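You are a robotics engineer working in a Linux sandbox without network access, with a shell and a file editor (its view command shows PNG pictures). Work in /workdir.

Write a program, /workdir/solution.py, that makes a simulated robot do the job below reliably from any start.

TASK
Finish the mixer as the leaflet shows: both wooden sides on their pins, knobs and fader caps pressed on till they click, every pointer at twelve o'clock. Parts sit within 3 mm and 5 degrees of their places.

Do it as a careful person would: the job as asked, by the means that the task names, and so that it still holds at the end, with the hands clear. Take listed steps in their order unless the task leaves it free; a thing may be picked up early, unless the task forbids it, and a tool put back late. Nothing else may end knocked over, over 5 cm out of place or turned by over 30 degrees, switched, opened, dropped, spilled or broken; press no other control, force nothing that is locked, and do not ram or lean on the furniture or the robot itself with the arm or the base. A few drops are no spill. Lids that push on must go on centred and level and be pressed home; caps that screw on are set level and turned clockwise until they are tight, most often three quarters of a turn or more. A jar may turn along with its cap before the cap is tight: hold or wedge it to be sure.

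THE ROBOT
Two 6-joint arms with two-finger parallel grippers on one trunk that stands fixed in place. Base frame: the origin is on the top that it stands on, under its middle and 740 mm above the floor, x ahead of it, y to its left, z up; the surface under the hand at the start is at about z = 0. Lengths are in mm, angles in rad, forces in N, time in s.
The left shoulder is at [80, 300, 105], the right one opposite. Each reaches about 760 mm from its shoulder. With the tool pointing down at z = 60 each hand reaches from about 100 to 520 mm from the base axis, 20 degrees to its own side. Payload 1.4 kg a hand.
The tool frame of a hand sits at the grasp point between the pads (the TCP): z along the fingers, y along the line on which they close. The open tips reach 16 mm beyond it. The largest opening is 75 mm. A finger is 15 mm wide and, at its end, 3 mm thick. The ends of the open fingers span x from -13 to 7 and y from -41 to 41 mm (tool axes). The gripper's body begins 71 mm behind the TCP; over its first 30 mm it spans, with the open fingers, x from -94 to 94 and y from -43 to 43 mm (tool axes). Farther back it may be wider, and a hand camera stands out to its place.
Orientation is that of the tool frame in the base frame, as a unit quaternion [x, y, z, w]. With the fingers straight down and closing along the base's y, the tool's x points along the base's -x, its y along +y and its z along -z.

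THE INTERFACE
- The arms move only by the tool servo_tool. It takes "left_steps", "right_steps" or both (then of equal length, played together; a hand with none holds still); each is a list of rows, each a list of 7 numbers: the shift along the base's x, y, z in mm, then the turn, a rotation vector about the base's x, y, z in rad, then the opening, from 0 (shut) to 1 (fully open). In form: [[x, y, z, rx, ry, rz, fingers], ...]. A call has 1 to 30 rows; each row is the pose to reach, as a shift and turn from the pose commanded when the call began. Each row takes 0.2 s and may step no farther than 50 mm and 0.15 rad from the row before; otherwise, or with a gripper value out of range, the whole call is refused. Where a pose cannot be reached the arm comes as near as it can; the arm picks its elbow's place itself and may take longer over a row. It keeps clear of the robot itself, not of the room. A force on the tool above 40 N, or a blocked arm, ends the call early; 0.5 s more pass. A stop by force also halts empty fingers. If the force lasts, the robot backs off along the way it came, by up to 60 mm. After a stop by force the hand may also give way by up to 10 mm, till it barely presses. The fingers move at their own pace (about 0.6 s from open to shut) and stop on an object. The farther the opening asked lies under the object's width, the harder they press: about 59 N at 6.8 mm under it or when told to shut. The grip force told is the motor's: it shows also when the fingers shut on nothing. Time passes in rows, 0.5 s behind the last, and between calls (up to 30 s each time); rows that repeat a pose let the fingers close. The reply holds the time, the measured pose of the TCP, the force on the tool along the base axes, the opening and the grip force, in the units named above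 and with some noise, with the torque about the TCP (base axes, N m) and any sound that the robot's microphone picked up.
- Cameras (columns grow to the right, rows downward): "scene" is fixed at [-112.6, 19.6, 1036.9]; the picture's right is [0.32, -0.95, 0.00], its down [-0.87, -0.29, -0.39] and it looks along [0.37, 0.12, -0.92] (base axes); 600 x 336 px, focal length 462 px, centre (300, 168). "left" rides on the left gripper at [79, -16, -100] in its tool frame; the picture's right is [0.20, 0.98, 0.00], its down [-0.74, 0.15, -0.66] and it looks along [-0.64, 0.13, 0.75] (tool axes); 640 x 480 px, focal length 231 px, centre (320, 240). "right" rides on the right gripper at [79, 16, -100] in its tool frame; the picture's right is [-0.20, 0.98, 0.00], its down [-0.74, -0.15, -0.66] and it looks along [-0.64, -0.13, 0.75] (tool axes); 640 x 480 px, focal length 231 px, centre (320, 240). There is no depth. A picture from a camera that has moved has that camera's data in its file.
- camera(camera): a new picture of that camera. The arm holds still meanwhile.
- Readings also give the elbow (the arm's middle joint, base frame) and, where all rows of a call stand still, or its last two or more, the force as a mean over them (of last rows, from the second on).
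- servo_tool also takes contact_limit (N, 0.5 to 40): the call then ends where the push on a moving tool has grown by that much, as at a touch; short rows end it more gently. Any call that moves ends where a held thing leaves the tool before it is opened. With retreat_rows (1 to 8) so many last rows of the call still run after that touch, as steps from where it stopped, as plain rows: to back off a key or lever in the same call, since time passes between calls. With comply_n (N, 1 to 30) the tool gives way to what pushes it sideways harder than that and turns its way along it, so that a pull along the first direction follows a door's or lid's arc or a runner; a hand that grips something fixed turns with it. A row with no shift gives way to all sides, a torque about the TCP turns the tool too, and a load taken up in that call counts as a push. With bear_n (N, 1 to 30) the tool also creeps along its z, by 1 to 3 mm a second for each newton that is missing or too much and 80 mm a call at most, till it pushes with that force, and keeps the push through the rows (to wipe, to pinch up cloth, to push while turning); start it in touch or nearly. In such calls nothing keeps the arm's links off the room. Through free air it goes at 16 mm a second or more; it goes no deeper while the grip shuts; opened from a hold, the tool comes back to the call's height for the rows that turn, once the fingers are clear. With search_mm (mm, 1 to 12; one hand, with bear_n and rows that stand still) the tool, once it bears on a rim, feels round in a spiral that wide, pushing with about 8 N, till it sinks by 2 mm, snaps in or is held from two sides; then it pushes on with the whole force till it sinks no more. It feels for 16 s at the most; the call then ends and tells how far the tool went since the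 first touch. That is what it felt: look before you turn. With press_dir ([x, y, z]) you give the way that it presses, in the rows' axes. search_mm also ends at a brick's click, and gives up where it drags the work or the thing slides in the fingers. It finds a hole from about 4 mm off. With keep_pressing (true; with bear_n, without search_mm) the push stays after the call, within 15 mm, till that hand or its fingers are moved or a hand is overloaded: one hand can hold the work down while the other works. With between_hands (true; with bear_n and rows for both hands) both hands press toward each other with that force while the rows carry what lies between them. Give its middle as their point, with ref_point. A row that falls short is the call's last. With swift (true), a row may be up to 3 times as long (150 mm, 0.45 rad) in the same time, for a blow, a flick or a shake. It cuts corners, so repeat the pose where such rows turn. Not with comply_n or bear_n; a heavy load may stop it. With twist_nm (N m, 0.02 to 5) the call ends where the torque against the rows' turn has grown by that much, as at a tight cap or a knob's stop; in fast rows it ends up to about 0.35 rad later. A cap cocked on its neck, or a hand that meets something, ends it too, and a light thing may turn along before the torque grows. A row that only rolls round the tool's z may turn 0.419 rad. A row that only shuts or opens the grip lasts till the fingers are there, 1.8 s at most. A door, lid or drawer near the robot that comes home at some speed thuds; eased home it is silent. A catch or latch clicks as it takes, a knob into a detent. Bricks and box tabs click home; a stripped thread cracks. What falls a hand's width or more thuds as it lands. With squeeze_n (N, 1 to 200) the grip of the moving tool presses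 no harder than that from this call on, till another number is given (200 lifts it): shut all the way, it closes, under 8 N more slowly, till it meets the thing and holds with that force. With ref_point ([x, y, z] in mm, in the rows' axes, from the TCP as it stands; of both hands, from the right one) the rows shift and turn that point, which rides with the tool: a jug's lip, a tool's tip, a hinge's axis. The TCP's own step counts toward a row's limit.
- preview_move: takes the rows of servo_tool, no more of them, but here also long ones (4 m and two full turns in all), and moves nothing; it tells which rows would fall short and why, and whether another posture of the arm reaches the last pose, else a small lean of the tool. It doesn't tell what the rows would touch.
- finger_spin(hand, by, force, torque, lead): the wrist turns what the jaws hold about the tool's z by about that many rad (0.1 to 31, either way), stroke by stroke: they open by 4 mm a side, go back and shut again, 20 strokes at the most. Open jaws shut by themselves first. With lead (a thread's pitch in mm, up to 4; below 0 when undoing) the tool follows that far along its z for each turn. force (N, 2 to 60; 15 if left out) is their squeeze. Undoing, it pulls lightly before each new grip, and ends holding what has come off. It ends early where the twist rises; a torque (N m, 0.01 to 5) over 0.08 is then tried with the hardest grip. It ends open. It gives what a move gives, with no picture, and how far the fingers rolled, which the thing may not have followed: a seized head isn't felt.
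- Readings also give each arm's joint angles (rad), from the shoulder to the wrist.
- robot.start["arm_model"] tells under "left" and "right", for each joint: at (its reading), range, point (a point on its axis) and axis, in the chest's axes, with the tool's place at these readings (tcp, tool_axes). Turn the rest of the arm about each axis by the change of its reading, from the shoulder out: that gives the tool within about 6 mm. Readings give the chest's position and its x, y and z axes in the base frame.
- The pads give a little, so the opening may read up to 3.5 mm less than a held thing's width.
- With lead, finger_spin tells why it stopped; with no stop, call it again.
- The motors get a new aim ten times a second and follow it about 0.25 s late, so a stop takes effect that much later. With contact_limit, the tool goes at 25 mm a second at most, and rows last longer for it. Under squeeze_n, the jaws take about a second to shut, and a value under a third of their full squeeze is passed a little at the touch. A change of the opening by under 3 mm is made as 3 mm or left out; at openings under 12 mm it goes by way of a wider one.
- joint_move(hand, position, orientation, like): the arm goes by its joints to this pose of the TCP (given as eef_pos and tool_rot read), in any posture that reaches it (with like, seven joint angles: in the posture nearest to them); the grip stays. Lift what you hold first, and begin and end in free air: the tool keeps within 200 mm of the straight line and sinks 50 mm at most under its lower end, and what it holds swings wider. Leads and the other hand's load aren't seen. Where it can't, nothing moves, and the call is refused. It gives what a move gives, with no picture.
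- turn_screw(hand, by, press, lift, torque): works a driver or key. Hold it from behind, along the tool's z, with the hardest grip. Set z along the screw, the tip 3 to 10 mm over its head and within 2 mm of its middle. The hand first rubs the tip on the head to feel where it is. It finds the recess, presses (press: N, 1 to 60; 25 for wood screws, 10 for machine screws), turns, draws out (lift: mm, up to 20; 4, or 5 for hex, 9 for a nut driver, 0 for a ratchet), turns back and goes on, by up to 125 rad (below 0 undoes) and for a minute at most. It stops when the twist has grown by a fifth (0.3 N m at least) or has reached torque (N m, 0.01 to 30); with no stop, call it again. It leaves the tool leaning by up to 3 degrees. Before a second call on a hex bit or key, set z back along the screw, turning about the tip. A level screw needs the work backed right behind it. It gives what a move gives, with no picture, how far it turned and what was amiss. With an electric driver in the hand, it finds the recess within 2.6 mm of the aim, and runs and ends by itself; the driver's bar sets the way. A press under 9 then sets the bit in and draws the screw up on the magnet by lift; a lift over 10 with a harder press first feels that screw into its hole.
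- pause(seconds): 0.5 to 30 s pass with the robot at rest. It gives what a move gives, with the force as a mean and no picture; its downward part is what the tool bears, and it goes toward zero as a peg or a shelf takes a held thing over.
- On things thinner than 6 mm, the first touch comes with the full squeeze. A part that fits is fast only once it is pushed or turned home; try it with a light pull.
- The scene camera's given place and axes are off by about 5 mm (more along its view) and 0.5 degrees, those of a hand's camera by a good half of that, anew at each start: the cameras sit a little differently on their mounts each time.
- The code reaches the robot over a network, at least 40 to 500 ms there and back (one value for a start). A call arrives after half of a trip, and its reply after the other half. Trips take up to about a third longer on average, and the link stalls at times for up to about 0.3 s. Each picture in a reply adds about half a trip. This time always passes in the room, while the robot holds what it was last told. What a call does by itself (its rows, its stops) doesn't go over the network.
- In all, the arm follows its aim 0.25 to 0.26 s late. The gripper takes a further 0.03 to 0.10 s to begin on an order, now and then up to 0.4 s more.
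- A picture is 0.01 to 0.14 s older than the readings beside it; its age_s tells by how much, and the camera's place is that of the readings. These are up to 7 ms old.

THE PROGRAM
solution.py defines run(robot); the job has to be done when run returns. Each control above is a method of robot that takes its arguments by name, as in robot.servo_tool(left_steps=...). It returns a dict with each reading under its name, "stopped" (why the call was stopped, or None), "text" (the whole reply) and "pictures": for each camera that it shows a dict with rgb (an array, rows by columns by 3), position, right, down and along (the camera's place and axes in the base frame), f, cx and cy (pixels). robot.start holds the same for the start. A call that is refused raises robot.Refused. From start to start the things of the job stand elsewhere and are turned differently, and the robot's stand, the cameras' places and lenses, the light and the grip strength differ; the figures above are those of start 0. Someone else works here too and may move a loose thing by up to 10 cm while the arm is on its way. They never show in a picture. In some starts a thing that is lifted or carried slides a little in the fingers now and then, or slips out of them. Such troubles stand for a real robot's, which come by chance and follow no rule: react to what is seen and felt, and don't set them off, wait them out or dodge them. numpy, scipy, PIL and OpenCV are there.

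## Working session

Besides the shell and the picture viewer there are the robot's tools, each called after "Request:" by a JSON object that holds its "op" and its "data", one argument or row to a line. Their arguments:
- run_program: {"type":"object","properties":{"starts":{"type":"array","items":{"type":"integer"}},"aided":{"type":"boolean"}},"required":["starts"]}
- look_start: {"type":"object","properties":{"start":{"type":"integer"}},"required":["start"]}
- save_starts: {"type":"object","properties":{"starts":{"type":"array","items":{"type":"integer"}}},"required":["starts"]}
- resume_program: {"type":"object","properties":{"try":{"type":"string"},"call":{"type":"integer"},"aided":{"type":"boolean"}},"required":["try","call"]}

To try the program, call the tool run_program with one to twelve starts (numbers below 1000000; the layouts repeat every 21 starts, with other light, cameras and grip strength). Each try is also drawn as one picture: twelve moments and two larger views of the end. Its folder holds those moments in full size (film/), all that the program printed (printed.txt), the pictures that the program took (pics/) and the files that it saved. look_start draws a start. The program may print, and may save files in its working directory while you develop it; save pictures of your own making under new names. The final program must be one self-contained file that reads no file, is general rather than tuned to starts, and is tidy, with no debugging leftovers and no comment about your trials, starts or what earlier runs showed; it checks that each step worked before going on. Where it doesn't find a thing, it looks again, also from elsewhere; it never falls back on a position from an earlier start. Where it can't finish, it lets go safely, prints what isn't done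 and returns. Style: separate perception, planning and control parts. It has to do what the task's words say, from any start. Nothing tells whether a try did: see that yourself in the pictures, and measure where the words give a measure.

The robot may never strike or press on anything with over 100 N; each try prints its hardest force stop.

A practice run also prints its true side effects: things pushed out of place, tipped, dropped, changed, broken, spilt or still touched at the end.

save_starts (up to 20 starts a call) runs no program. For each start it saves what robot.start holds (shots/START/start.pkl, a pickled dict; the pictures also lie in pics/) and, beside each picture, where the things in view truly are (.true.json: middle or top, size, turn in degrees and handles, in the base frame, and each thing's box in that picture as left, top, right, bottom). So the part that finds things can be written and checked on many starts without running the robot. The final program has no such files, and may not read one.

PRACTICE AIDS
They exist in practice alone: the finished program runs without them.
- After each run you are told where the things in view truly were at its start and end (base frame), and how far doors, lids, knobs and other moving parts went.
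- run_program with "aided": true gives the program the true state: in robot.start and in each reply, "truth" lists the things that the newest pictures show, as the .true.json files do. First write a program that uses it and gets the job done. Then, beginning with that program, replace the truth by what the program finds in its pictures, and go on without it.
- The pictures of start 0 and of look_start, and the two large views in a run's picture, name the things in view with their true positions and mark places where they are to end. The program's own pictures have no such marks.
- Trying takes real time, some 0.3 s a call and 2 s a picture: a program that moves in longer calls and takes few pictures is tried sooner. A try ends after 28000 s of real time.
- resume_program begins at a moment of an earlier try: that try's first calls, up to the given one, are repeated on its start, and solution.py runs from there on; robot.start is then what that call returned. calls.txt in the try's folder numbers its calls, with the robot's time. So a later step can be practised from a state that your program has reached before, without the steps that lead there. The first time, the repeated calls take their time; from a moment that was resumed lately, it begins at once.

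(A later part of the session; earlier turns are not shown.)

```bash
cd /workdir; ls; ls src dev tmp | head -100; wc -l src/*
```

```text
dev
pics
runs
shots
solution.py
src
start0
tmp
dev:
ba.py
ba2.py
base.py
cal1.py
cal2.py
calib.py
cam.py
e2.py
e3.py
e4.py
explore_lib.py
face.py
fit.py
kin0.py
meas.py
mont.py
ov.py
poses6.py
s1.py
s2.py
t_cal.py
xlib.py

src:
a_geometry.py
b_robot.py
c_job.py
d_percep.py
f_control.py

tmp:
a.png
b.png
b1.py
b2.py
ba.pkl
ba2.pkl
c1.py
cal_005_start13.pkl
d1.py
d2.py
f1.py
k1.py
k2.py
l1.py
l2.py
lay.py
layouts.pkl
m0.png
m1.png
m1.py
m2.py
montage.py
o1.py
o2.py
p6.pkl
q1.py
q2.py
s0.png
st1.py
tab.py
tab2.py
tri.py
v1.py
v2.py
x13.py
z1.py
   96 src/a_geometry.py
  182 src/b_robot.py
   61 src/c_job.py
  416 src/d_percep.py
   85 src/f_control.py
  840 total
```

```bash
cd /workdir; cat src/a_geometry.py src/b_robot.py src/c_job.py
```

```text
"""Finish the mixer: both wooden sides, then the knobs, then the fader caps.

The print on the mixer's faceplate is the measuring standard. The hand cameras
calibrate the arms against it, and each part is lined up with its pin, shaft or
lever in a picture that shows both the held part and that print.

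Lengths are in mm and angles in rad. A pose is a 4 x 4 matrix; most functions
take stacks of them. Sections: geometry, robot model, job model, perception,
planning, control, the job.
"""
import itertools
from dataclasses import dataclass

import cv2
import numpy as np
from scipy import ndimage
from scipy.optimize import linear_sum_assignment
from scipy.spatial import cKDTree
from scipy.spatial.transform import Rotation

X, Y, Z = 0, 1, 2
rad = np.radians


# =============================================================================
# Geometry
# =============================================================================

def shift(x=0.0, y=0.0, z=0.0):
    x, y, z = np.broadcast_arrays(x, y, z)
    pose = np.zeros(x.shape + (4, 4)) + np.eye(4)
    pose[..., X, 3], pose[..., Y, 3], pose[..., Z, 3] = x, y, z
    return pose


def turn(axis, angle):
    pose = np.zeros(np.shape(angle) + (4, 4)) + np.eye(4)
    i, j = (axis + 1) % 3, (axis + 2) % 3
    pose[..., i, i] = pose[..., j, j] = np.cos(angle)
    pose[..., j, i], pose[..., i, j] = np.sin(angle), -np.sin(angle)
    return pose


def make_pose(rotation, position):
    pose = shift(*np.moveaxis(np.asarray(position, float), -1, 0))
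    pose[..., :3, :3] = rotation
    return pose


def invert(pose):
    back = np.swapaxes(pose[..., :3, :3], -1, -2)
    return make_pose(back, -(back @ pose[..., :3, 3:])[..., 0])


def apply(pose, points):
    """Points (n x 3) moved by a pose, or by each of a stack of poses."""
    return np.asarray(points) @ np.swapaxes(pose[..., :3, :3], -1, -2) + pose[..., None, :3, 3]


def from_twist(twist):
    """The pose of a rotation vector followed by a shift (six numbers)."""
    twist = np.array(twist, float)
    return make_pose(Rotation.from_rotvec(twist[..., :3]).as_matrix(), twist[..., 3:])


def to_twist(pose):
    rotation = Rotation.from_matrix(pose[..., :3, :3]).as_rotvec()
    return np.concatenate([rotation, pose[..., :3, 3]], -1)


def wrap(angle, period=2 * np.pi):
    return (angle + period / 2) % period - period / 2


def yaw_of(pose):
    return np.arctan2(pose[..., Y, X], pose[..., X, X])


def norm(vectors):
    return np.linalg.norm(vectors, axis=-1)


def ring(radius, z, count=40):
    angles = np.arange(count) * 2 * np.pi / count
    return np.c_[radius * np.cos(angles), radius * np.sin(angles), np.full(count, z)]


def rectangle(half_x, half_y, z):
    return np.array([[half_x, half_y, z], [-half_x, half_y, z],
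                     [-half_x, -half_y, z], [half_x, -half_y, z]], float)


def lattice(*axes):
    """Every combination of the given values, one per row."""
    return np.stack(np.meshgrid(*axes, indexing="ij"), -1).reshape(-1, len(axes)).astype(float)


# =============================================================================
# Robot model
# =============================================================================

SIDES = {"left": 1, "right": -1}
JOINT_LOW = np.array([-2.583, -1.536, 0.30, -1.536, -1.536, -2.059])
JOINT_HIGH = np.array([2.583, 2.059, 3.054, 1.536, 1.536, 2.059])
SHOULDER_OUT, UPPER_ARM, FOREARM, WRIST_LINK = 20.0, 264.0, (245.0, 60.0), 74.0
DOWN = turn(Y, np.pi)
FLANGE = shift(-44.0, 0, -166.3) @ DOWN
LINK_WEIGHTS = ((1, (0, 0, 132), 14.7), (2, (122, 0, 30), 9.8), (3, (0, 0, -37), 4.4),
                (4, (0, 0, 0), 3.9), (5, (-5, 0, -70), 7.8))    # link, centre, N
FULL_OPENING = 75.0
FINGERTIP = 16.0
FINGER_SECTIONS = ((16, -7, 3), (-10, -28, 7), (-30, -46, 16), (-52, -68, 25),
                   (-70, -94, 25))                              # z, back edge x, thickness
FINGER_FRONT = 6.0


def arm_base(side):
    return shift(60.0, 300.0 * side, 105.0)


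def link_frames(q):
    """The frames of the six links and of the tool, relative to the arm's base."""
    q = np.moveaxis(np.asarray(q, float), -1, 0)
    steps = (turn(Z, q[0]), shift(SHOULDER_OUT) @ turn(Y, q[1]),
             shift(z=UPPER_ARM) @ turn(Y, q[2] - np.pi / 2),
             shift(FOREARM[0], 0, FOREARM[1]) @ turn(Y, q[3] - np.pi / 2),
             shift(z=-WRIST_LINK) @ turn(X, q[4]), turn(Z, q[5]), FLANGE)
    return list(itertools.accumulate(steps, np.matmul))


def forward(q):
    return link_frames(q)[-1]


def inverse(tool):
    """Joint angles for a tool pose relative to the arm's base; NaN if out of reach."""
    wrist = tool @ invert(FLANGE)
    x, y, z = np.moveaxis(wrist[..., :3, 3], -1, 0)
    swing = np.arctan2(y, x)
    rest = turn(Z, -swing) @ wrist
    pitch = np.arctan2(rest[..., 0, 2], rest[..., 2, 2])
    lean = -np.arcsin(np.clip(rest[..., 1, 2], -1, 1))
    roll = np.arctan2(rest[..., 1, 0], rest[..., 1, 1])
    out = np.hypot(x, y) - SHOULDER_OUT + WRIST_LINK * np.sin(pitch)
    up = z + WRIST_LINK * np.cos(pitch)
    forearm = np.hypot(*FOREARM)
    cosine = (out ** 2 + up ** 2 - UPPER_ARM ** 2 - forearm ** 2) / (2 * UPPER_ARM * forearm)
    bend = np.arccos(np.where(abs(cosine) < 1, cosine, np.nan))
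    shoulder = np.arctan2(out, up) - np.arctan2(forearm * np.sin(bend), UPPER_ARM + forearm * np.cos(bend))
    elbow = bend + np.arctan2(FOREARM[1], FOREARM[0])
    return np.stack([swing, shoulder, elbow, pitch + np.pi - shoulder - elbow, lean, roll], -1)


def joint_margin(q):
    """How far the joints are from their nearest limit; negative if out of reach."""
    return np.nan_to_num(np.minimum(q - JOINT_LOW, JOINT_HIGH - q).min(-1), nan=-1.0)


def gravity_torques(q):
    frames = link_frames(q)
    torques = np.zeros(np.shape(q))
    for link, centre, weight in LINK_WEIGHTS:
        point = apply(frames[link], [centre])[..., 0, :]
        for joint, axis in enumerate((Z, Y, Y, Y, X, Z)[:link + 1]):
            arm, along = point - frames[joint][..., :3, 3], frames[joint][..., :3, axis]
            torques[..., joint] += weight * (arm[..., X] * along[..., Y] - arm[..., Y] * along[..., X]) / 1000
    return torques


def tool_attitude(heading, pitch=0.0):
    """Fingers down with the camera looking along the heading, then pitched forward."""
    return turn(Z, heading) @ turn(Y, -np.asarray(pitch)) @ DOWN


def camera_mount(side):
    axes = np.array([[0.203 * side, -0.739, -0.642], [0.979, 0.154 * side, 0.133 * side], [0, -0.656, 0.755]])
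    return make_pose(Rotation.from_matrix(axes).as_matrix(), [78.5, -16.2 * side, -100.5])


def finger_corners(opening, side):
    """Corners of one finger in the tool frame, four for each cross-section."""
    return np.array([[(x, side * (opening / 2 + t), z) for x in (back, FINGER_FRONT) for t in (0, thick)]
                     for z, back, thick in FINGER_SECTIONS], float)


def hand_points(opening, side):
    """Points on the hand's surface in the tool frame, for collision checks."""
    points = []
    for finger in SIDES.values():
        corners = finger_corners(opening, finger)
        points += [np.linspace(a, b, 4, endpoint=False).reshape(-1, 3) for a, b in zip(corners, corners[1:])]
    half = max(43.0, opening / 2 + 25)
    points.append(lattice(np.linspace(-94, 6, 6), np.linspace(-half, half, 5), [-71]))
    points.append(lattice([-94, -44, 6], [-half, half], [-101]))
    points.append(lattice([66, 100], np.array([-15, 15]) - 16 * side, [-95, -128]))
    points += [ring(32, z, 8) + [-44, 0, 0] for z in (-135, -170)]
    return np.vstack(points)


def wrist_points(q):
    """Points around the wrist motors and under the forearm, relative to the arm's base."""
    frames = link_frames(q)
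    return np.concatenate([apply(frames[3], lattice([-40, 72], [-35, 35], [-100, -35, 30])),
                           apply(frames[2], lattice([90, 150, 210], [-35, 35], [25]))], -2)


class Calibration:
    """Kalman filter for where the arms and the mixer truly are.

    For each arm the state holds the pose of its base, joint offsets, joint sag
    under gravity and the pose of the camera on its mount. The mixer's x, y and
    yaw come last.
    """

    ARM_SPREAD = np.r_[[0.02] * 3, [5.0] * 3, 0.02, 0.02, 0.02, 0.03, 0.04, 0.03,
                       0, 0.0015, 0.002, 0.005, 0.015, 0, [0.006] * 3, 2.0, 2.0, 3.5]
    SIZE = len(ARM_SPREAD)
    JOINT_NOISE = np.array([1.5, 1.0, 1.0, 1.2, 1.2, 1.2]) * 1e-3

    def __init__(self):
        self.state = np.zeros(2 * self.SIZE + 3)
        self.covariance = np.diag(np.r_[self.ARM_SPREAD, self.ARM_SPREAD, 0, 0, 0] ** 2)

    def _first(self, side):
        return 0 if side > 0 else self.SIZE

    def _arm(self, side, state=None):
        state = self.state if state is None else state
        return np.split(state[..., self._first(side):self._first(side) + self.SIZE], 4, -1)

    def base(self, side):
        return arm_base(side) @ from_twist(self._arm(side)[0])

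    def tool(self, side, q, state=None):
        """The true tool pose at these joint readings."""
        base, offsets, sag, _ = self._arm(side, state)
        return arm_base(side) @ from_twist(base) @ forward(q + offsets + sag * gravity_torques(q))

    def eye(self, side, state=None):
        """The camera's pose in the tool frame."""
        return camera_mount(side) @ from_twist(self._arm(side, state)[3])

    def camera(self, side, q, state=None):
        return self.tool(side, q, state) @ self.eye(side, state)

    def face(self, state=None):
        """The pose of the mixer's faceplate."""
        x, y, yaw = np.moveaxis((self.state if state is None else state)[..., -3:], -1, 0)
        return shift(x, y, FACE_HEIGHT) @ turn(Z, yaw)

    def joints(self, side, tool):
        """The joint readings at which the tool truly has this pose."""
        _, offsets, sag, _ = self._arm(side)
        unsagged = inverse(invert(self.base(side)) @ tool) - offsets
        return unsagged - sag * gravity_torques(unsagged - sag * gravity_torques(unsagged))

    def set_mixer(self, pose):
        """Forget where the mixer was, and start from this rough pose."""
        self.state[-3:] = pose[X, 3], pose[Y, 3], yaw_of(pose)
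        self.covariance[-3:] = self.covariance[:, -3:] = 0
        self.covariance[-3:, -3:] = np.diag([30.0, 30.0, 0.2]) ** 2

    def update(self, side, q, seen, seen_covariance):
        """Take in the faceplate's pose as a camera saw it; returns that pose, refined."""
        self.covariance[-3:, -3:] += np.diag([0.15, 0.15, 0.0005]) ** 2
        state, step = self.state, 1e-5
        for _ in range(3):
            states = np.vstack([state, state + step * np.eye(len(state))])
            errors = to_twist(invert(self.camera(side, q, states)) @ self.face(states) @ invert(seen))
            slope = (errors[1:] - errors[0]).T / step
            by_joint = slope[:, self._first(side) + 6:self._first(side) + 12] * self.JOINT_NOISE
            spread = slope @ self.covariance @ slope.T + by_joint @ by_joint.T + seen_covariance
            surprise = np.linalg.solve(spread, errors[0] + slope @ (self.state - state))
            state = self.state - self.covariance @ slope.T @ surprise
        gain = self.covariance @ slope.T
        self.state, self.covariance = state, self.covariance - gain @ np.linalg.solve(spread, gain.T)
        return from_twist(seen_covariance @ surprise) @ seen



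# =============================================================================
# Job model. The faceplate frame has x to the right, y toward twelve o'clock
# and z up. A part's frame lies in the middle of its underside; a knob's pointer
# and the long edges of caps and sides run along y.
# =============================================================================

FACE_HEIGHT = 48.0
FACE_HALF = (105.0, 95.0)
PLATE_HALF = (122.5, 95.0)
CHANNELS = (-82.0, -42.0, -2.0, 38.0, 80.0)
KNOB_ROWS = {"red": [(x, 68.0) for x in CHANNELS[:4]], "blue": [(x, 26.0) for x in CHANNELS[:4]],
             "yellow": [(CHANNELS[4], 47.0)]}
FADER_TRAVEL = (-76.0, -10.0)


def printed_marks():
    """Centres of the ticks beside the faders and of the dots around the shafts."""
    marks = [(x + side * 10.5, -73 + 7.5 * k) for x in CHANNELS for side in (-1, 1) for k in range(9)]
    for colour, shafts in KNOB_ROWS.items():
        radius = 16.5 if colour == "yellow" else 13.5
        marks += [(x + radius * np.sin(a), y + radius * np.cos(a))
                  for x, y in shafts for a in rad(27) * np.arange(-5, 6)]
    return np.c_[marks, np.zeros(len(marks))]


MARKS = printed_marks()


@dataclass(eq=False)
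class Kind:
    """A sort of part. Its places are on the faceplate; a cap's y is where its lever is found."""
    colour: str
    form: str
    corners: np.ndarray
    places: list
    entry: float        # height of its underside over the faceplate when it meets its pin, shaft or lever
    seat: float         # the same when it is home

    def __post_init__(self):
        self.name = f"{self.colour} {self.form}"
        self.half = abs(self.corners).max(0) * [1, 1, 0.5]
        self.height = 2 * self.half[Z]
        self.period = 2 * np.pi if self.form == "knob" else np.pi


def knob(colour, radius):
    corners = np.vstack([ring(radius + 0.1, 0), ring(radius - 0.8, 17.2), ring(radius - 1.6, 18)])
    return Kind(colour, "knob", corners, KNOB_ROWS[colour], 13.0, 1.5)


def cap(colour, channels):
    corners = np.vstack([rectangle(7, 12, 0), rectangle(6.5, 11.5, 13.4), rectangle(5.9, 10.9, 14)])
    return Kind(colour, "cap", corners, [(x, np.mean(FADER_TRAVEL)) for x in channels], 11.0, 1.5)


SIDE_PANEL = Kind("walnut", "side", np.vstack([rectangle(8, 95, 0), rectangle(8, 95, 52.5), rectangle(6.5, 93.5, 54)]),
                  [(-114.0, 0.0), (114.0, 0.0)], -20.0, -42.5)
STEPS = (SIDE_PANEL, knob("red", 8.5), knob("blue", 8.5), knob("yellow", 11.5),
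         cap("white", CHANNELS[:4]), cap("green", CHANNELS[4:]))
```

```bash
cd /workdir; cat src/d_percep.py
```

```text
# =============================================================================
# Perception
# =============================================================================

class View:
    """One picture of a hand camera, with the arm's state when it was taken."""

    def __init__(self, picture, side, q, opening, calibration):
        self.rgb, self.focal = picture["rgb"], picture["f"]
        self.centre = np.array([picture["cx"], picture["cy"]], float)
        self.size = np.array(self.rgb.shape[1::-1])
        self.side, self.q, self.opening = side, q, opening
        self.locate(calibration)

    def locate(self, calibration):
        self.pose, self.eye = calibration.camera(self.side, self.q), calibration.eye(self.side)

    @property
    def tool(self):
        return self.pose @ invert(self.eye)

    def project(self, points):
        """Where points of the base frame show."""
        points = (points - self.pose[:3, 3]) @ self.pose[:3, :3]
        return points[..., :2] / np.maximum(points[..., 2:], 1.0) * self.focal + self.centre

    def contains(self, pixels, margin=0):
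        return ((pixels > margin) & (pixels < self.size - margin)).all(-1)

    def on_level(self, pixels, z):
        """Where the rays through these pixels meet a horizontal plane."""
        rays = np.c_[(pixels - self.centre) / self.focal, np.ones(len(pixels))] @ self.pose[:3, :3].T
        return self.pose[:3, 3] + rays * ((z - self.pose[Z, 3]) / np.minimum(rays[:, 2:], -1e-3))

    def silhouette(self, points):
        return cv2.convexHull(np.clip(self.project(points), -3000, 3000).astype(np.float32))[:, 0]

    def mask(self, bodies, margin):
        """The pixels within a margin of convex bodies, each given by its corners."""
        mask = np.zeros(self.rgb.shape[:2], np.uint8)
        for corners in bodies:
            cv2.fillConvexPoly(mask, self.silhouette(corners).astype(np.int32), 1)
        return cv2.dilate(mask, np.ones((2 * margin + 1,) * 2, np.uint8)) > 0

    def hand_mask(self):
        bodies = [lattice([-70, 8], [-46, 46], [-68, -101]), lattice([-70, 0], [-32, 32], [-101, -125])]
        for finger in SIDES.values():
            corners = finger_corners(self.opening, finger)
            bodies += [np.vstack(pair) for pair in zip(corners, corners[1:])]
        return self.mask([apply(self.tool, body) for body in bodies], 4)


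def sample(image, pixels):
    """The image's values at a two-dimensional array of pixel positions."""
    pixels = (pixels - 0.5).astype(np.float32)
    return cv2.remap(image, pixels[..., 0], pixels[..., 1], cv2.INTER_CUBIC, borderMode=cv2.BORDER_REPLICATE)


# ---- The faceplate ----------------------------------------------------------

def bright_spots(view):
    """Centres of small bright marks, as directions in the camera frame."""
    grey = view.rgb.astype(np.float32).mean(2)
    ground = cv2.medianBlur(grey.astype(np.uint8), 11).astype(np.float32)
    rise = np.clip(grey - ground, 0, None)
    count, labels, stats, _ = cv2.connectedComponentsWithStats((rise > np.maximum(10, 0.2 * ground)).astype(np.uint8))
    grown = np.where(labels > 0, labels, cv2.dilate(labels.astype(np.float32), np.ones((3, 3))).astype(int)).ravel()
    rows, columns = np.indices(grey.shape) + 0.5
    mass = np.bincount(grown, rise.ravel(), count) + 1e-9
    centres = np.stack([np.bincount(grown, (rise * c).ravel(), count) / mass for c in (columns, rows)], 1)
    whole = (stats[:, :2] > 0).all(1) & (stats[:, :2] + stats[:, 2:4] < view.size).all(1)
    return (centres[whole & (stats[:, 4] <= 110)] - view.centre) / view.focal


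@dataclass
class FaceFix:
    """The faceplate's pose in a camera's frame.

    The score counts the marks that fit; the share is their part of all that are in view.
    """
    pose: np.ndarray
    covariance: np.ndarray = None
    score: float = 0.0


def lock_on_marks(pose, spots, focal):
    """Refine the faceplate's pose by pairing its marks with the nearest bright spots."""
    for reach in (3, 3, 3, 2.5, 2, 1.5, 1, 0.5, 0.5):
        points = apply(pose, MARKS)
        depth = np.maximum(points[:, Z], 1.0)
        expected = points[:, :2] / depth[:, None]
        distance, nearest = spots.query(expected)
        limit = np.maximum(reach / depth, 0.7 / focal)
        paired = (distance < limit) & (depth > 30)
        if paired.sum() < 10:
            return FaceFix(pose)
        (x, y), near, zero = expected[paired].T, 1 / depth[paired], np.zeros(paired.sum())
        weight = np.tile(1 / np.hypot(1, 3 * distance[paired] / limit[paired]), 2)
        slope = np.r_[np.c_[-x * y, 1 + x * x, -y, near, zero, -x * near],
                      np.c_[-1 - y * y, x * y, x, zero, near, -y * near]] * weight[:, None]
        error = (spots.data[nearest[paired]] - expected[paired]).T.ravel() * weight
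        information = slope.T @ slope + 1e-12 * np.eye(6)
        pose = from_twist(np.linalg.solve(information, slope.T @ error)) @ pose
    score = np.exp(-(distance[paired] * focal / 0.4) ** 2).sum()
    return FaceFix(pose, np.linalg.inv(information) * (0.4 / focal) ** 2, score)


def track_face(view, face):
    """The faceplate's pose, given that it is within about 3 mm of where it is expected."""
    return lock_on_marks(invert(view.pose) @ face, cKDTree(bright_spots(view)), view.focal)


def search_face(view, face, reach, yaws, tilts):
    """The faceplate's pose, by a vote over shifts, turns and camera tilts about the expected one."""
    spots = cKDTree(bright_spots(view))
    pixels = spots.data * view.focal + view.centre
    expected_camera, guesses = view.pose, []
    for about_x, about_y in itertools.product(tilts, tilts):
        view.pose = expected_camera @ from_twist([about_x, about_y, 0, 0, 0, 0])
        found = view.on_level(pixels, FACE_HEIGHT)[:, :2] - face[:2, 3]
        found = found[norm(found) < reach + 130]
        for yaw in yaw_of(face) + yaws:
            cells = ((found[:, None] - apply(turn(Z, yaw), MARKS)[:, :2]).reshape(-1, 2) + reach) / 2
            cells = cells[((cells >= 0) & (cells < reach)).all(1)].astype(int)
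            votes = np.bincount(cells @ [reach, 1], minlength=reach ** 2).reshape(reach, reach).astype(np.float32)
            votes = cv2.GaussianBlur(votes, (0, 0), 0.7) - cv2.GaussianBlur(votes, (0, 0), 3)
            for _ in range(2):
                i, j = np.unravel_index(votes.argmax(), votes.shape)
                place = face[:3, 3] + [2 * i + 1 - reach, 2 * j + 1 - reach, 0]
                guesses.append((votes[i, j], invert(view.pose) @ shift(*place) @ turn(Z, yaw)))
                votes[max(i - 2, 0):i + 3, max(j - 2, 0):j + 3] = 0
    view.pose = expected_camera
    guesses.sort(key=lambda guess: -guess[0])
    return max((lock_on_marks(pose, spots, view.focal) for _, pose in guesses[:30]), key=lambda fix: fix.score)


def find_mixer(views):
    """The faceplate's rough pose, from wherever small bright marks crowd together; or None."""
    crowds = []
    for view in views:
        places = view.on_level(bright_spots(view) * view.focal + view.centre, FACE_HEIGHT)
        places = places[norm(places - view.pose[:3, 3]) < 520]
        if len(places):
            crowd = max(norm(places[:, None] - places) < 110, key=np.sum)
            crowds.append((crowd.sum(), view, places[crowd].mean(0)))
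    best_score, best_pose = 40.0, None
    for _, view, middle in sorted(crowds, key=lambda crowd: -crowd[0]):
        fix = search_face(view, shift(*middle), 100, rad(np.arange(0, 360, 3)), rad([-3, 0, 3]))
        if fix.score > best_score:
            best_score, best_pose = fix.score, view.pose @ fix.pose
        if best_score > 90:
            break
    return best_pose


def lever_evidence(view, face, channel, ys):
    """For each y, how well a lever there explains where this fader's slot is covered."""
    camera = apply(invert(face), view.pose[None, :3, 3])[0]
    line = np.c_[np.full(len(ys), channel), ys, np.ones(len(ys))]
    pixels = view.project(apply(face, line))
    light = np.log(sample(view.rgb.astype(np.float32).mean(2), pixels[None])[0].clip(0) + 15)
    step = ys[1] - ys[0]
    inside = view.contains(pixels, 2)
    inside[inside] = ~view.hand_mask()[tuple(pixels[inside].astype(int).T[::-1])]
    inside &= (ys > FADER_TRAVEL[0] + 1.5) & (ys < FADER_TRAVEL[1] - 1.5)
    sharpness = norm(np.gradient(pixels, axis=0)) / step
    rise = ndimage.gaussian_filter1d(light, 0.7 / step, order=1) / step * inside * sharpness ** 2
    overhang = (ys - camera[Y]) * min(1 / abs(channel - camera[X]), 8.5 / camera[Z])
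    evidence = np.zeros(len(ys))
    for end in (-1, 1):
        hidden = np.maximum(end * overhang, 0)
        evidence -= end * np.exp(-hidden / 3) * np.interp(ys + end * (4 + hidden), ys, rise)
    return evidence


def find_lever(sightings, channel):
    """The y of a fader's lever, from views with the faceplate's pose in each."""
    ys = np.arange(*FADER_TRAVEL, 0.1)
    return ys[sum(lever_evidence(view, face, channel, ys) for view, face in sightings).argmax()]


# ---- Loose parts ------------------------------------------------------------

HUES = {"red": (-30, 20, 0.45), "walnut": (-68, -20, 0.2), "yellow": (-105, -68, 0.5),
        "green": (-168, -120, 0.4), "blue": (105, 152, 0.33)}       # from, to (degrees), least depth


@dataclass(eq=False)
class Part:
    """A part on the table: how much speaks for it, and how near the camera was at best."""
    kind: Kind
    pose: np.ndarray
    support: float
    distance: float


def table_tint(views):
    """The colour that the grey table has in these views of one camera."""
    colours = []
    for view in views:
        pixels = lattice(np.arange(10, view.size[0], 12), np.arange(10, 0.4 * view.size[1], 12))
        places = view.on_level(pixels, 0)
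        columns, rows = pixels[(places[:, X] > 0) & (norm(places - view.pose[:3, 3]) < 500)].astype(int).T
        colours.append(view.rgb[rows, columns])
    return np.median(np.vstack(colours), 0)


def colour_masks(view, tint):
    """For each colour, pairs of masks: pixels that clearly have it, and those that may."""
    logs = np.log(cv2.GaussianBlur(view.rgb * (1 / tint).astype(np.float32), (0, 0), 0.8) + 0.07)
    redness, blueness = logs[..., 0] - logs[..., 1], logs[..., 2] - logs[..., 1]
    hue, depth = np.degrees(np.arctan2(blueness, redness)), np.hypot(redness, blueness)
    masks = {colour: [((hue > low) & (hue < high) & (depth > least),) * 2]
             for colour, (low, high, least) in HUES.items()}
    light = cv2.morphologyEx(logs.mean(2), cv2.MORPH_CLOSE, np.ones((3, 3), np.uint8))
    levels = [(light > level) & (depth < 0.3) for level in np.arange(-0.3, 1.1, 0.11)]
    masks["white"] = list(zip(levels[1:], levels))
    return masks


def fill_of(hull, layers):
    """The area within a convex outline, and each layer's count of pixels there."""
    low = np.maximum(hull.min(0).astype(int), 0)
    high = np.maximum(hull.max(0).astype(int) + 1, 0)
    window = layers[low[1]:high[1], low[0]:high[0]]
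    if not window.size:
        return np.zeros(layers.shape[2])
    inside = cv2.fillConvexPoly(np.zeros(window.shape[:2], np.uint8), np.int32((hull - low - 0.5) * 8), 1, shift=3)
    return window[inside > 0].sum(0)


def match_silhouette(view, kind, pose, layers):
    """Slide and turn a standing part until it covers the colour best. Returns its pose and the match."""
    core = kind.corners[kind.corners[:, Z] > 0] if kind.colour == "white" else kind.corners
    halo = kind.corners + 5 * np.sign(kind.corners - [0, 0, kind.half[Z]])

    def match(pose):
        hull = view.silhouette(apply(pose, core))
        clear, _, seen = fill_of(hull, layers)
        around = fill_of(view.silhouette(apply(pose, halo)), layers)[1]
        around -= fill_of(view.silhouette(apply(pose, kind.corners)), layers)[1]
        return clear / (max(seen, 0.75 * cv2.contourArea(hull), 1) + around)

    best, lever = match(pose), kind.half[Y]
    for step in (32, 16, 8, 4, 2, 1) if kind.form == "side" else (2, 1):
        moves = [shift(x=step), shift(y=step)] + [turn(Z, step / lever)] * (kind.form != "knob")
        moves += [invert(move) for move in moves]
        for _ in range(4):
            score, moved = max(((match(pose @ move), pose @ move) for move in moves), key=lambda pair: pair[0])
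            if score <= best:
                break
            best, pose = score, moved
    return pose, best


def find_parts(view, tint, kinds, blind):
    """The standing parts that a view shows outside its blind pixels."""
    found, masks = [], colour_masks(view, tint)
    for kind in kinds:
        height = kind.height * (0.85 if kind.colour == "white" else 0.5)
        for clear, maybe in masks[kind.colour]:
            layers = np.dstack([clear & ~blind, maybe & ~blind, ~blind])
            _, labels, stats, centres = cv2.connectedComponentsWithStats(layers[..., 0].astype(np.uint8))
            places = view.on_level(centres + 0.5, height)
            distances = norm(places - view.pose[:3, 3])
            depths = (places - view.pose[:3, 3]) @ view.pose[:3, Z]
            sizes = stats[:, 4] * (depths / view.focal) ** 2 * depths / distances / (4 * kind.half[X] * kind.half[Y])
            for i in np.flatnonzero((stats[:, 4] > 20) & (sizes > 0.25) & (sizes < 4.5) & (places[:, X] > 10)
                                    & (places[:, X] < 700) & (distances < 700)):
                spread = np.cov(view.on_level(np.argwhere(labels == i)[:, ::-1] + 0.5, height)[:, :2].T)
                across = np.linalg.eigh(spread)[1][:, 0]
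                start = shift(*places[i, :2]) @ turn(Z, np.arctan2(across[Y], across[X]))
                pose, match = match_silhouette(view, kind, start, layers)
                if match > 0.62:
                    pose = pose @ turn(Z, pointer_turn(view, kind, pose)) if kind.form == "knob" else pose
                    found.append(Part(kind, pose, match, distances[i]))
    found.sort(key=lambda part: -part.support)
    return [part for i, part in enumerate(found)
            if all(norm(part.pose[:3, 3] - other.pose[:3, 3]) > (12 if part.kind.form != "side" else 40)
                   for other in found[:i] if other.kind is part.kind)]


# ---- The exact pose of one part ---------------------------------------------

def ink(view, kind):
    """An image in which the part's pointer or line is bright."""
    rgb = view.rgb.astype(np.float32)
    return rgb.min(2) if kind.colour in ("red", "blue") else -rgb.max(2)


def marking(kind):
    """Points along a knob's pointer or a cap's line, and the direction across it."""
    if kind.form == "knob":
        return lattice([0], np.linspace(1.3, kind.half[Y] - 2.4, 8), [kind.height]), np.array([1.0, 0, 0])
    return lattice(np.linspace(-4, 4, 8), [0], [kind.height]), np.array([0, 1.0, 0])


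def pointer_turn(view, kind, pose):
    """How far a knob's pointer is turned from the pose's y axis, roughly."""
    angles = rad(np.arange(-180, 180, 4))
    rays = apply(pose @ turn(Z, angles), marking(kind)[0][1:-1])
    strength = sample(ink(view, kind), view.project(rays)).mean(1)
    return angles[ndimage.gaussian_filter1d(strength, 2, mode="wrap").argmax()]


def outline(view, kind, pose):
    """Points of the part on its silhouette, and the outward direction in the picture at each."""
    pixels = view.project(apply(pose, kind.corners))
    first = cv2.convexHull(pixels.astype(np.float32), returnPoints=False)[:, 0]
    second = np.roll(first, -1)
    along = pixels[second] - pixels[first]
    ends = np.r_[0, np.cumsum(norm(along))]
    steps = np.arange(0.75, ends[-1], max(1.5, ends[-1] / 600))
    edge = np.searchsorted(ends, steps) - 1
    share = ((steps - ends[edge]) / norm(along)[edge])[:, None]
    normals = along[edge, ::-1] * [1, -1] / norm(along)[edge, None]
    normals *= np.sign(((pixels[first[edge]] - pixels.mean(0)) * normals).sum(1))[:, None]
    return kind.corners[first[edge]] * (1 - share) + kind.corners[second[edge]] * share, normals


def edge_offsets(image, pixels, normals, reach):
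    """How far along each normal the strongest nearby edge lies, and its strength."""
    offsets = np.arange(-reach - 1, reach + 1.01, 0.5)
    profiles = sample(image, pixels[:, None] + offsets[:, None] * normals[:, None])
    slopes, offsets = norm(profiles[:, 2:] - profiles[:, :-2]), offsets[1:-1]
    peak = np.clip((slopes * np.exp(-(offsets / reach) ** 2 / 2)).argmax(1), 1, len(offsets) - 2)
    before, top, after = np.take_along_axis(slopes, peak[:, None] + [-1, 0, 1], 1).T
    return offsets[peak] + 0.25 * np.clip((before - after) / np.minimum(before - 2 * top + after, -1e-6), -2, 2), top


def line_offsets(view, kind, pose):
    """Points of the pointer or line, with normals, how far off it shows and its contrast."""
    points, across = marking(kind)
    offsets = np.linspace(-2.4, 2.4, 25)
    pixels = view.project(apply(pose, points[:, None] + offsets[:, None] * across).reshape(len(points), -1, 3))
    profiles = sample(ink(view, kind), pixels)
    flanks = np.linspace(profiles[:, :2].mean(1), profiles[:, -2:].mean(1), len(offsets)).T
    contrast = (profiles - flanks).max(1)
    mass = np.clip(profiles - flanks - 0.25 * contrast[:, None], 1e-6, None)
    shown = (pixels * mass[..., None]).sum(1) / mass.sum(1)[:, None]
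    centres = pixels[:, len(offsets) // 2]
    normal = (centres[-1] - centres[0])[::-1] * [1, -1] / norm(centres[-1] - centres[0])
    return points, np.tile(normal, (len(points), 1)), (shown - centres) @ normal, contrast


def fit_part(view, kind, pose, pivot, spread, held=False):
    """Refine a part's pose on its outline and marking. Returns it and the share of the outline that fits.

    The spread says how far the pose may be off: turns about and shifts along the pivot's axes.
    """
    rgb = view.rgb.astype(np.float32)
    image = np.dstack([rgb.mean(2) * (1.0 if kind.colour == "white" else 0.35),
                       rgb[..., 0] - rgb[..., 1], rgb[..., 2] - rgb[..., 1]])
    prior, twist = np.array(spread, float) ** -2, np.zeros(6)
    start = invert(pivot) @ pose
    for stage, reach in enumerate((5, 4, 3, 2, 2, 1.5, 1.5)):
        pose = pivot @ from_twist(twist) @ start
        if stage == 3 and kind.form == "knob" and spread[Z] > 0.1:
            twist[Z] += pointer_turn(view, kind, pose)
            pose = pivot @ from_twist(twist) @ start
        points, normals = outline(view, kind, pose)
        pixels, in_tool = view.project(apply(pose, points)), apply(invert(view.tool) @ pose, points)
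        free = view.contains(pixels, 6)
        if held:
            free &= (in_tool[:, X] > FINGER_FRONT + 2) | (abs(in_tool[:, Y]) < view.opening / 2 - 2.5)
        elif kind.form == "side":
            free[free] = ~view.hand_mask()[tuple(pixels[free].astype(int).T[::-1])]
        if free.sum() < 12:
            return pose, 0.0
        points, normals = points[free], normals[free]
        offsets, strength = edge_offsets(image, pixels[free], normals, reach)
        share = np.mean((abs(offsets) < 1) & (strength > 5))
        weights = np.clip(strength / 15, 0, 1) ** 2 / 0.6 ** 2
        if stage >= 3 and kind.form != "side":
            on_line, across, line, contrast = line_offsets(view, kind, pose)
            points, normals, offsets = np.r_[points, on_line], np.r_[normals, across], np.r_[offsets, line]
            weights = np.r_[weights, np.clip(contrast / 20, 0, 1) ** 2 / 0.15 ** 2]
        trials = view.project(apply(pivot @ from_twist(twist + 1e-4 * np.eye(7, 6, -1)) @ start, points))
        slope = ((trials[1:] - trials[0]) * normals).sum(-1).T / 1e-4
        change = np.zeros(6)
        for tightness in (1.5, 3, 4.5, 6):
            robust = weights / (1 + ((offsets - slope @ change) * tightness / reach) ** 2)
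            change = np.linalg.solve(slope.T @ (slope * robust[:, None]) + np.diag(prior),
                                     slope.T @ (robust * offsets) - prior * twist)
        twist += change
    return pivot @ from_twist(twist) @ start, share


# ---- Everything else on the table -------------------------------------------

def stereo_points(first, second):
    """Points on textured surfaces that two neighbouring views both show."""
    focal, size = 150.0, (520, 330)
    baseline = second.pose[:3, 3] - first.pose[:3, 3]
    right = baseline / norm(baseline)
    down = np.cross(first.pose[:3, Z] + second.pose[:3, Z], right)
    axes = np.c_[right, down / norm(down), np.cross(right, down / norm(down))]
    lens = np.array([[focal, 0, size[0] / 2], [0, focal, size[1] / 2], [0, 0, 1]])
    images, usable = [], []
    for view in (first, second):
        own = np.array([[view.focal, 0, view.centre[0] - 0.5], [0, view.focal, view.centre[1] - 0.5], [0, 0, 1]])
        warp = lens @ axes.T @ view.pose[:3, :3] @ np.linalg.inv(own)
        grey = cv2.GaussianBlur(cv2.cvtColor(view.rgb, cv2.COLOR_RGB2GRAY), (0, 0), 0.8)
        images.append(cv2.warpPerspective(grey, warp, size))
        usable.append(cv2.erode(cv2.warpPerspective(np.uint8(~view.hand_mask()), warp, size), np.ones((7, 7))) > 0)
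    matcher = cv2.StereoSGBM_create(0, 80, 5, P1=200, P2=1600, disp12MaxDiff=1, uniquenessRatio=12,
                                    speckleWindowSize=200, speckleRange=1)
    disparity = matcher.compute(*images) / 16
    texture = cv2.blur(abs(cv2.Sobel(np.log(images[0] + np.float32(15)), -1, 1, 0)), (5, 5))
    rows, columns = np.nonzero((disparity > 8) & usable[0] & (texture > 0.1))
    both = usable[1][rows, np.maximum(columns - disparity[rows, columns].round().astype(int), 0)]
    rows, columns = rows[both], columns[both]
    rays = np.c_[columns, rows, np.ones(len(rows))] @ np.linalg.inv(lens).T @ axes.T
    return first.pose[:3, 3] + rays * (focal * norm(baseline) / disparity[rows, columns])[:, None]
```

```bash
cd /workdir; cat src/f_control.py; cat dev/base.py; cat dev/s1.py
```

```text
# =============================================================================
# Control
# =============================================================================

class Fault(Exception):
    """A step did not go as planned."""


class Arm:
    """One arm: its latest readings and the pose that it was last told to take."""

    ROW_SHIFT, ROW_TURN, ROWS_PER_CALL = 46.0, 0.14, 30
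    FRICTION_BAND = np.array([7, 13, -11, 8, -9, 8]) * 1e-3

    def __init__(self, robot, name, calibration):
        self.robot, self.name, self.side, self.calibration = robot, name, SIDES[name], calibration
        self._read(robot.start)
        self.aim, self.grip = forward(self.q), self.opening

    def _read(self, reply):
        a = reply[f"{self.name}_joint angles"]
        tool = forward([-self.side * a[0], a[1], a[3], a[4], self.side * (a[5] - np.pi / 2), self.side * a[6]])
        tool[:3, 3] = np.array(reply[f"{self.name}_eef_pos"]) - arm_base(self.side)[:3, 3]
        self.q = inverse(tool)
        self.opening = reply[f"{self.name}_opening"]
        self.push = reply[f"{self.name}_wrist_force"][Z]

    @property
    def tool(self):
        return self.calibration.tool(self.side, self.q)

    def joints(self, tool):
        return self.calibration.joints(self.side, tool)

    def _rows(self, waypoints):
        """Tool poses through the waypoints, by straight lines in joint space, one for each row."""
        last, poses = inverse(self.aim), []
        for q in waypoints:
            for count in itertools.count(1):
                line = forward(np.linspace(last, q, count + 1))
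                steps = to_twist(invert(line[:-1]) @ line[1:])
                if norm(steps[:, :3]).max() < self.ROW_TURN and norm(steps[:, 3:]).max() < self.ROW_SHIFT:
                    break
            last = q
            poses += list(line[1:])
        return np.array(poses)

    def move(self, waypoints, grip=None):
        """Run through joint waypoints. Returns what was heard on the way."""
        waypoints = np.atleast_2d(waypoints)
        if joint_margin(waypoints).min() < -0.02:
            raise Fault("a pose is out of reach")
        self.grip = self.grip if grip is None else grip
        poses, heard = self._rows(np.clip(waypoints, JOINT_LOW, JOINT_HIGH)), ""
        for first in range(0, len(poses), self.ROWS_PER_CALL):
            chunk = poses[first:first + self.ROWS_PER_CALL]
            turns = Rotation.from_matrix(chunk[:, :3, :3] @ self.aim[:3, :3].T).as_rotvec()
            rows = np.c_[chunk[:, :3, 3] - self.aim[:3, 3], turns, np.full(len(chunk), self.grip / FULL_OPENING)]
            reply = self.robot.servo_tool(**{f"{self.name}_steps": rows.tolist()})
            self._read(reply)
            self.aim = chunk[-1]
            heard += reply.get("heard") or ""
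            if reply["stopped"] or "out of reach" in reply["text"]:
                self.aim = forward(self.q)
                raise Fault(reply["stopped"] or "the arm fell short")
        return heard

    def shaken(self, path, strengths):
        """A joint path with a to-and-fro on top that keeps the joints from sticking."""
        signs = (-1.0) ** np.arange(len(strengths))
        path = np.broadcast_to(path, (len(strengths), 6))
        shaken = path + (signs * strengths)[:, None] * self.FRICTION_BAND
        return np.vstack([np.clip(shaken, JOINT_LOW, JOINT_HIGH), path[-1]])

    def settle(self, waypoints, grip=None):
        """Move, then let a fading shake bring the joints to the middle of their friction and play."""
        waypoints = np.atleast_2d(waypoints)
        self.move(np.vstack([waypoints, self.shaken(waypoints[-1], np.linspace(3, 0.5, 12))]), grip)

    def look(self):
        view = View(self.robot.camera(camera=self.name)["pictures"][self.name], self.side, self.q, self.opening)
        view.pose = self.calibration.camera(self.side, self.q)
        return view

import glob
for _f in sorted(glob.glob('/workdir/src/[a-f]*_*.py')): exec(compile(open(_f).read(),_f,'exec'))
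import pickle,time,sys
np.set_printoptions(precision=2,suppress=True,linewidth=170)
from PIL import Image
def load(run):
    views,truth,st,cov=pickle.load(open(f'/workdir/runs/{run}/survey.pkl','rb')); cal=Calibration(); cal.state,cal.covariance=st,cov
    out=[]
    for tag,p,side,q,op in views:
        v=View(p,side,q,op,cal); v.tag=tag; out.append(v)
    return out,truth,cal
def grid(ims,cols,out='/workdir/tmp/a.png',s=1):
    ims=[np.asarray(i) for i in ims]; ims=[np.dstack([i]*3) if i.ndim==2 else i for i in ims]
    h=max(i.shape[0] for i in ims); w=max(i.shape[1] for i in ims)
    ims=[np.pad(i,((0,h-i.shape[0]),(0,w-i.shape[1]),(0,0))) for i in ims]; ims+=[0*ims[0]]*(-len(ims)%cols)
    im=np.vstack([np.hstack(ims[i:i+cols]) for i in range(0,len(ims),cols)]).astype(np.uint8)
    if s!=1: im=cv2.resize(im,None,fx=s,fy=s,interpolation=cv2.INTER_AREA if s<1 else cv2.INTER_CUBIC)
    Image.fromarray(im).save(out)
import pickle,time
np.set_printoptions(precision=2,suppress=True,linewidth=150)
def view_pose(side,target,heading,pitch,dist):
    A=tool_attitude(heading,pitch); C=A@camera_mount(side); ray=C[...,:3,:3]@np.array([0,-.485,.875])
    A[...,:3,3]=target-dist[...,None]*ray-C[...,:3,3]; return A
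def run(robot):
    cal=Calibration(); arms=[Arm(robot,n,cal) for n in SIDES]; views=[]; tr=[t for t in robot.start['truth'] if t['name']=='mixer'][0]
    truth={}
    ring_q=lambda sw,r,z,p: inverse(turn(Z,sw)@shift(r,0,z-105)@tool_attitude(0,p))
    park=lambda a: ring_q(a.side*.6,220,230,rad(25))
    def snap(a,tag):
        r=robot.camera(camera=a.name); v=View(r['pictures'][a.name],a.side,a.q,a.opening); v.pose=cal.camera(a.side,a.q)
        for t in r['truth']: truth[(t['name'],tuple(t['centre']))]=t
        views.append((tag,r['pictures'][a.name],a.side,a.q,a.opening)); return v
    try:
        for a in arms: a.move([ring_q(a.q[0],290,300,rad(30)),park(a)],grip=0)
        cal.set_mixer(shift(*tr['centre'])@turn(Z,rad(tr['yaw'])))
        for a in arms:
            for sw in rad([90,60,30,0,-30,-60,-90]): a.settle(ring_q(sw*a.side,290,300,rad(30))); snap(a,'high')
            for sw in rad([-90,-54,-18,18,54,90]): a.settle(ring_q(sw*a.side,200,165,rad(8))); snap(a,'low')
            c=cal.face()[:3,3]; b=c-arm_base(a.side)[:3,3]; az=np.arctan2(b[1],b[0])
            G=lattice(rad([-80,-40,0,40,80]),rad([0,15,30,50]),[190,240,300],[-50,0,50],[-50,0,50])
            P=view_pose(a.side,c+np.c_[G[:,3:],0*G[:,0]],az+G[:,0],G[:,1],G[:,2]); Q=a.joints(P)
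            okk=(joint_margin(Q)>.12)&((G[:,2]<250)|(G[:,1]>.6)); G,Q=G[okk],Q[okk]; print(a.name,len(Q))
            if len(Q):
                ch=[np.argmin(abs(G[:,0])*100+G[:,1]*100+G[:,2]+norm(G[:,3:]))]
                for i in range(7): ch.append(np.argmax(norm((Q[:,None]-Q[ch])*[2,1,1,1,1,.5]).min(1)))
                ch=[ch[0]]+sorted(ch[1:],key=lambda i:Q[i,5])
                for n,i in enumerate(ch):
                    a.settle(Q[i]); v=snap(a,'cal'); t=time.process_time()
                    fix=track_face(v,cal.face()) if n else FaceFix(None); s0=fix.score
                    if fix.score<60: fix=search_face(v,cal.face(),40,rad(np.arange(-6,7,2)),rad([-5,-2.5,0,2.5,5]))
                    e=to_twist(invert(cal.face())@v.pose@fix.pose)
                    print(G[i],round(s0),round(fix.score),e*[1e3,1e3,1e3,1,1,1],round(time.process_time()-t,2))
                    if fix.score>20: cal.update(a.side,a.q,fix.pose,fix.covariance)
            a.move(park(a))
    finally: pickle.dump((views,list(truth.values()),cal.state,cal.covariance),open('survey.pkl','wb'))
```

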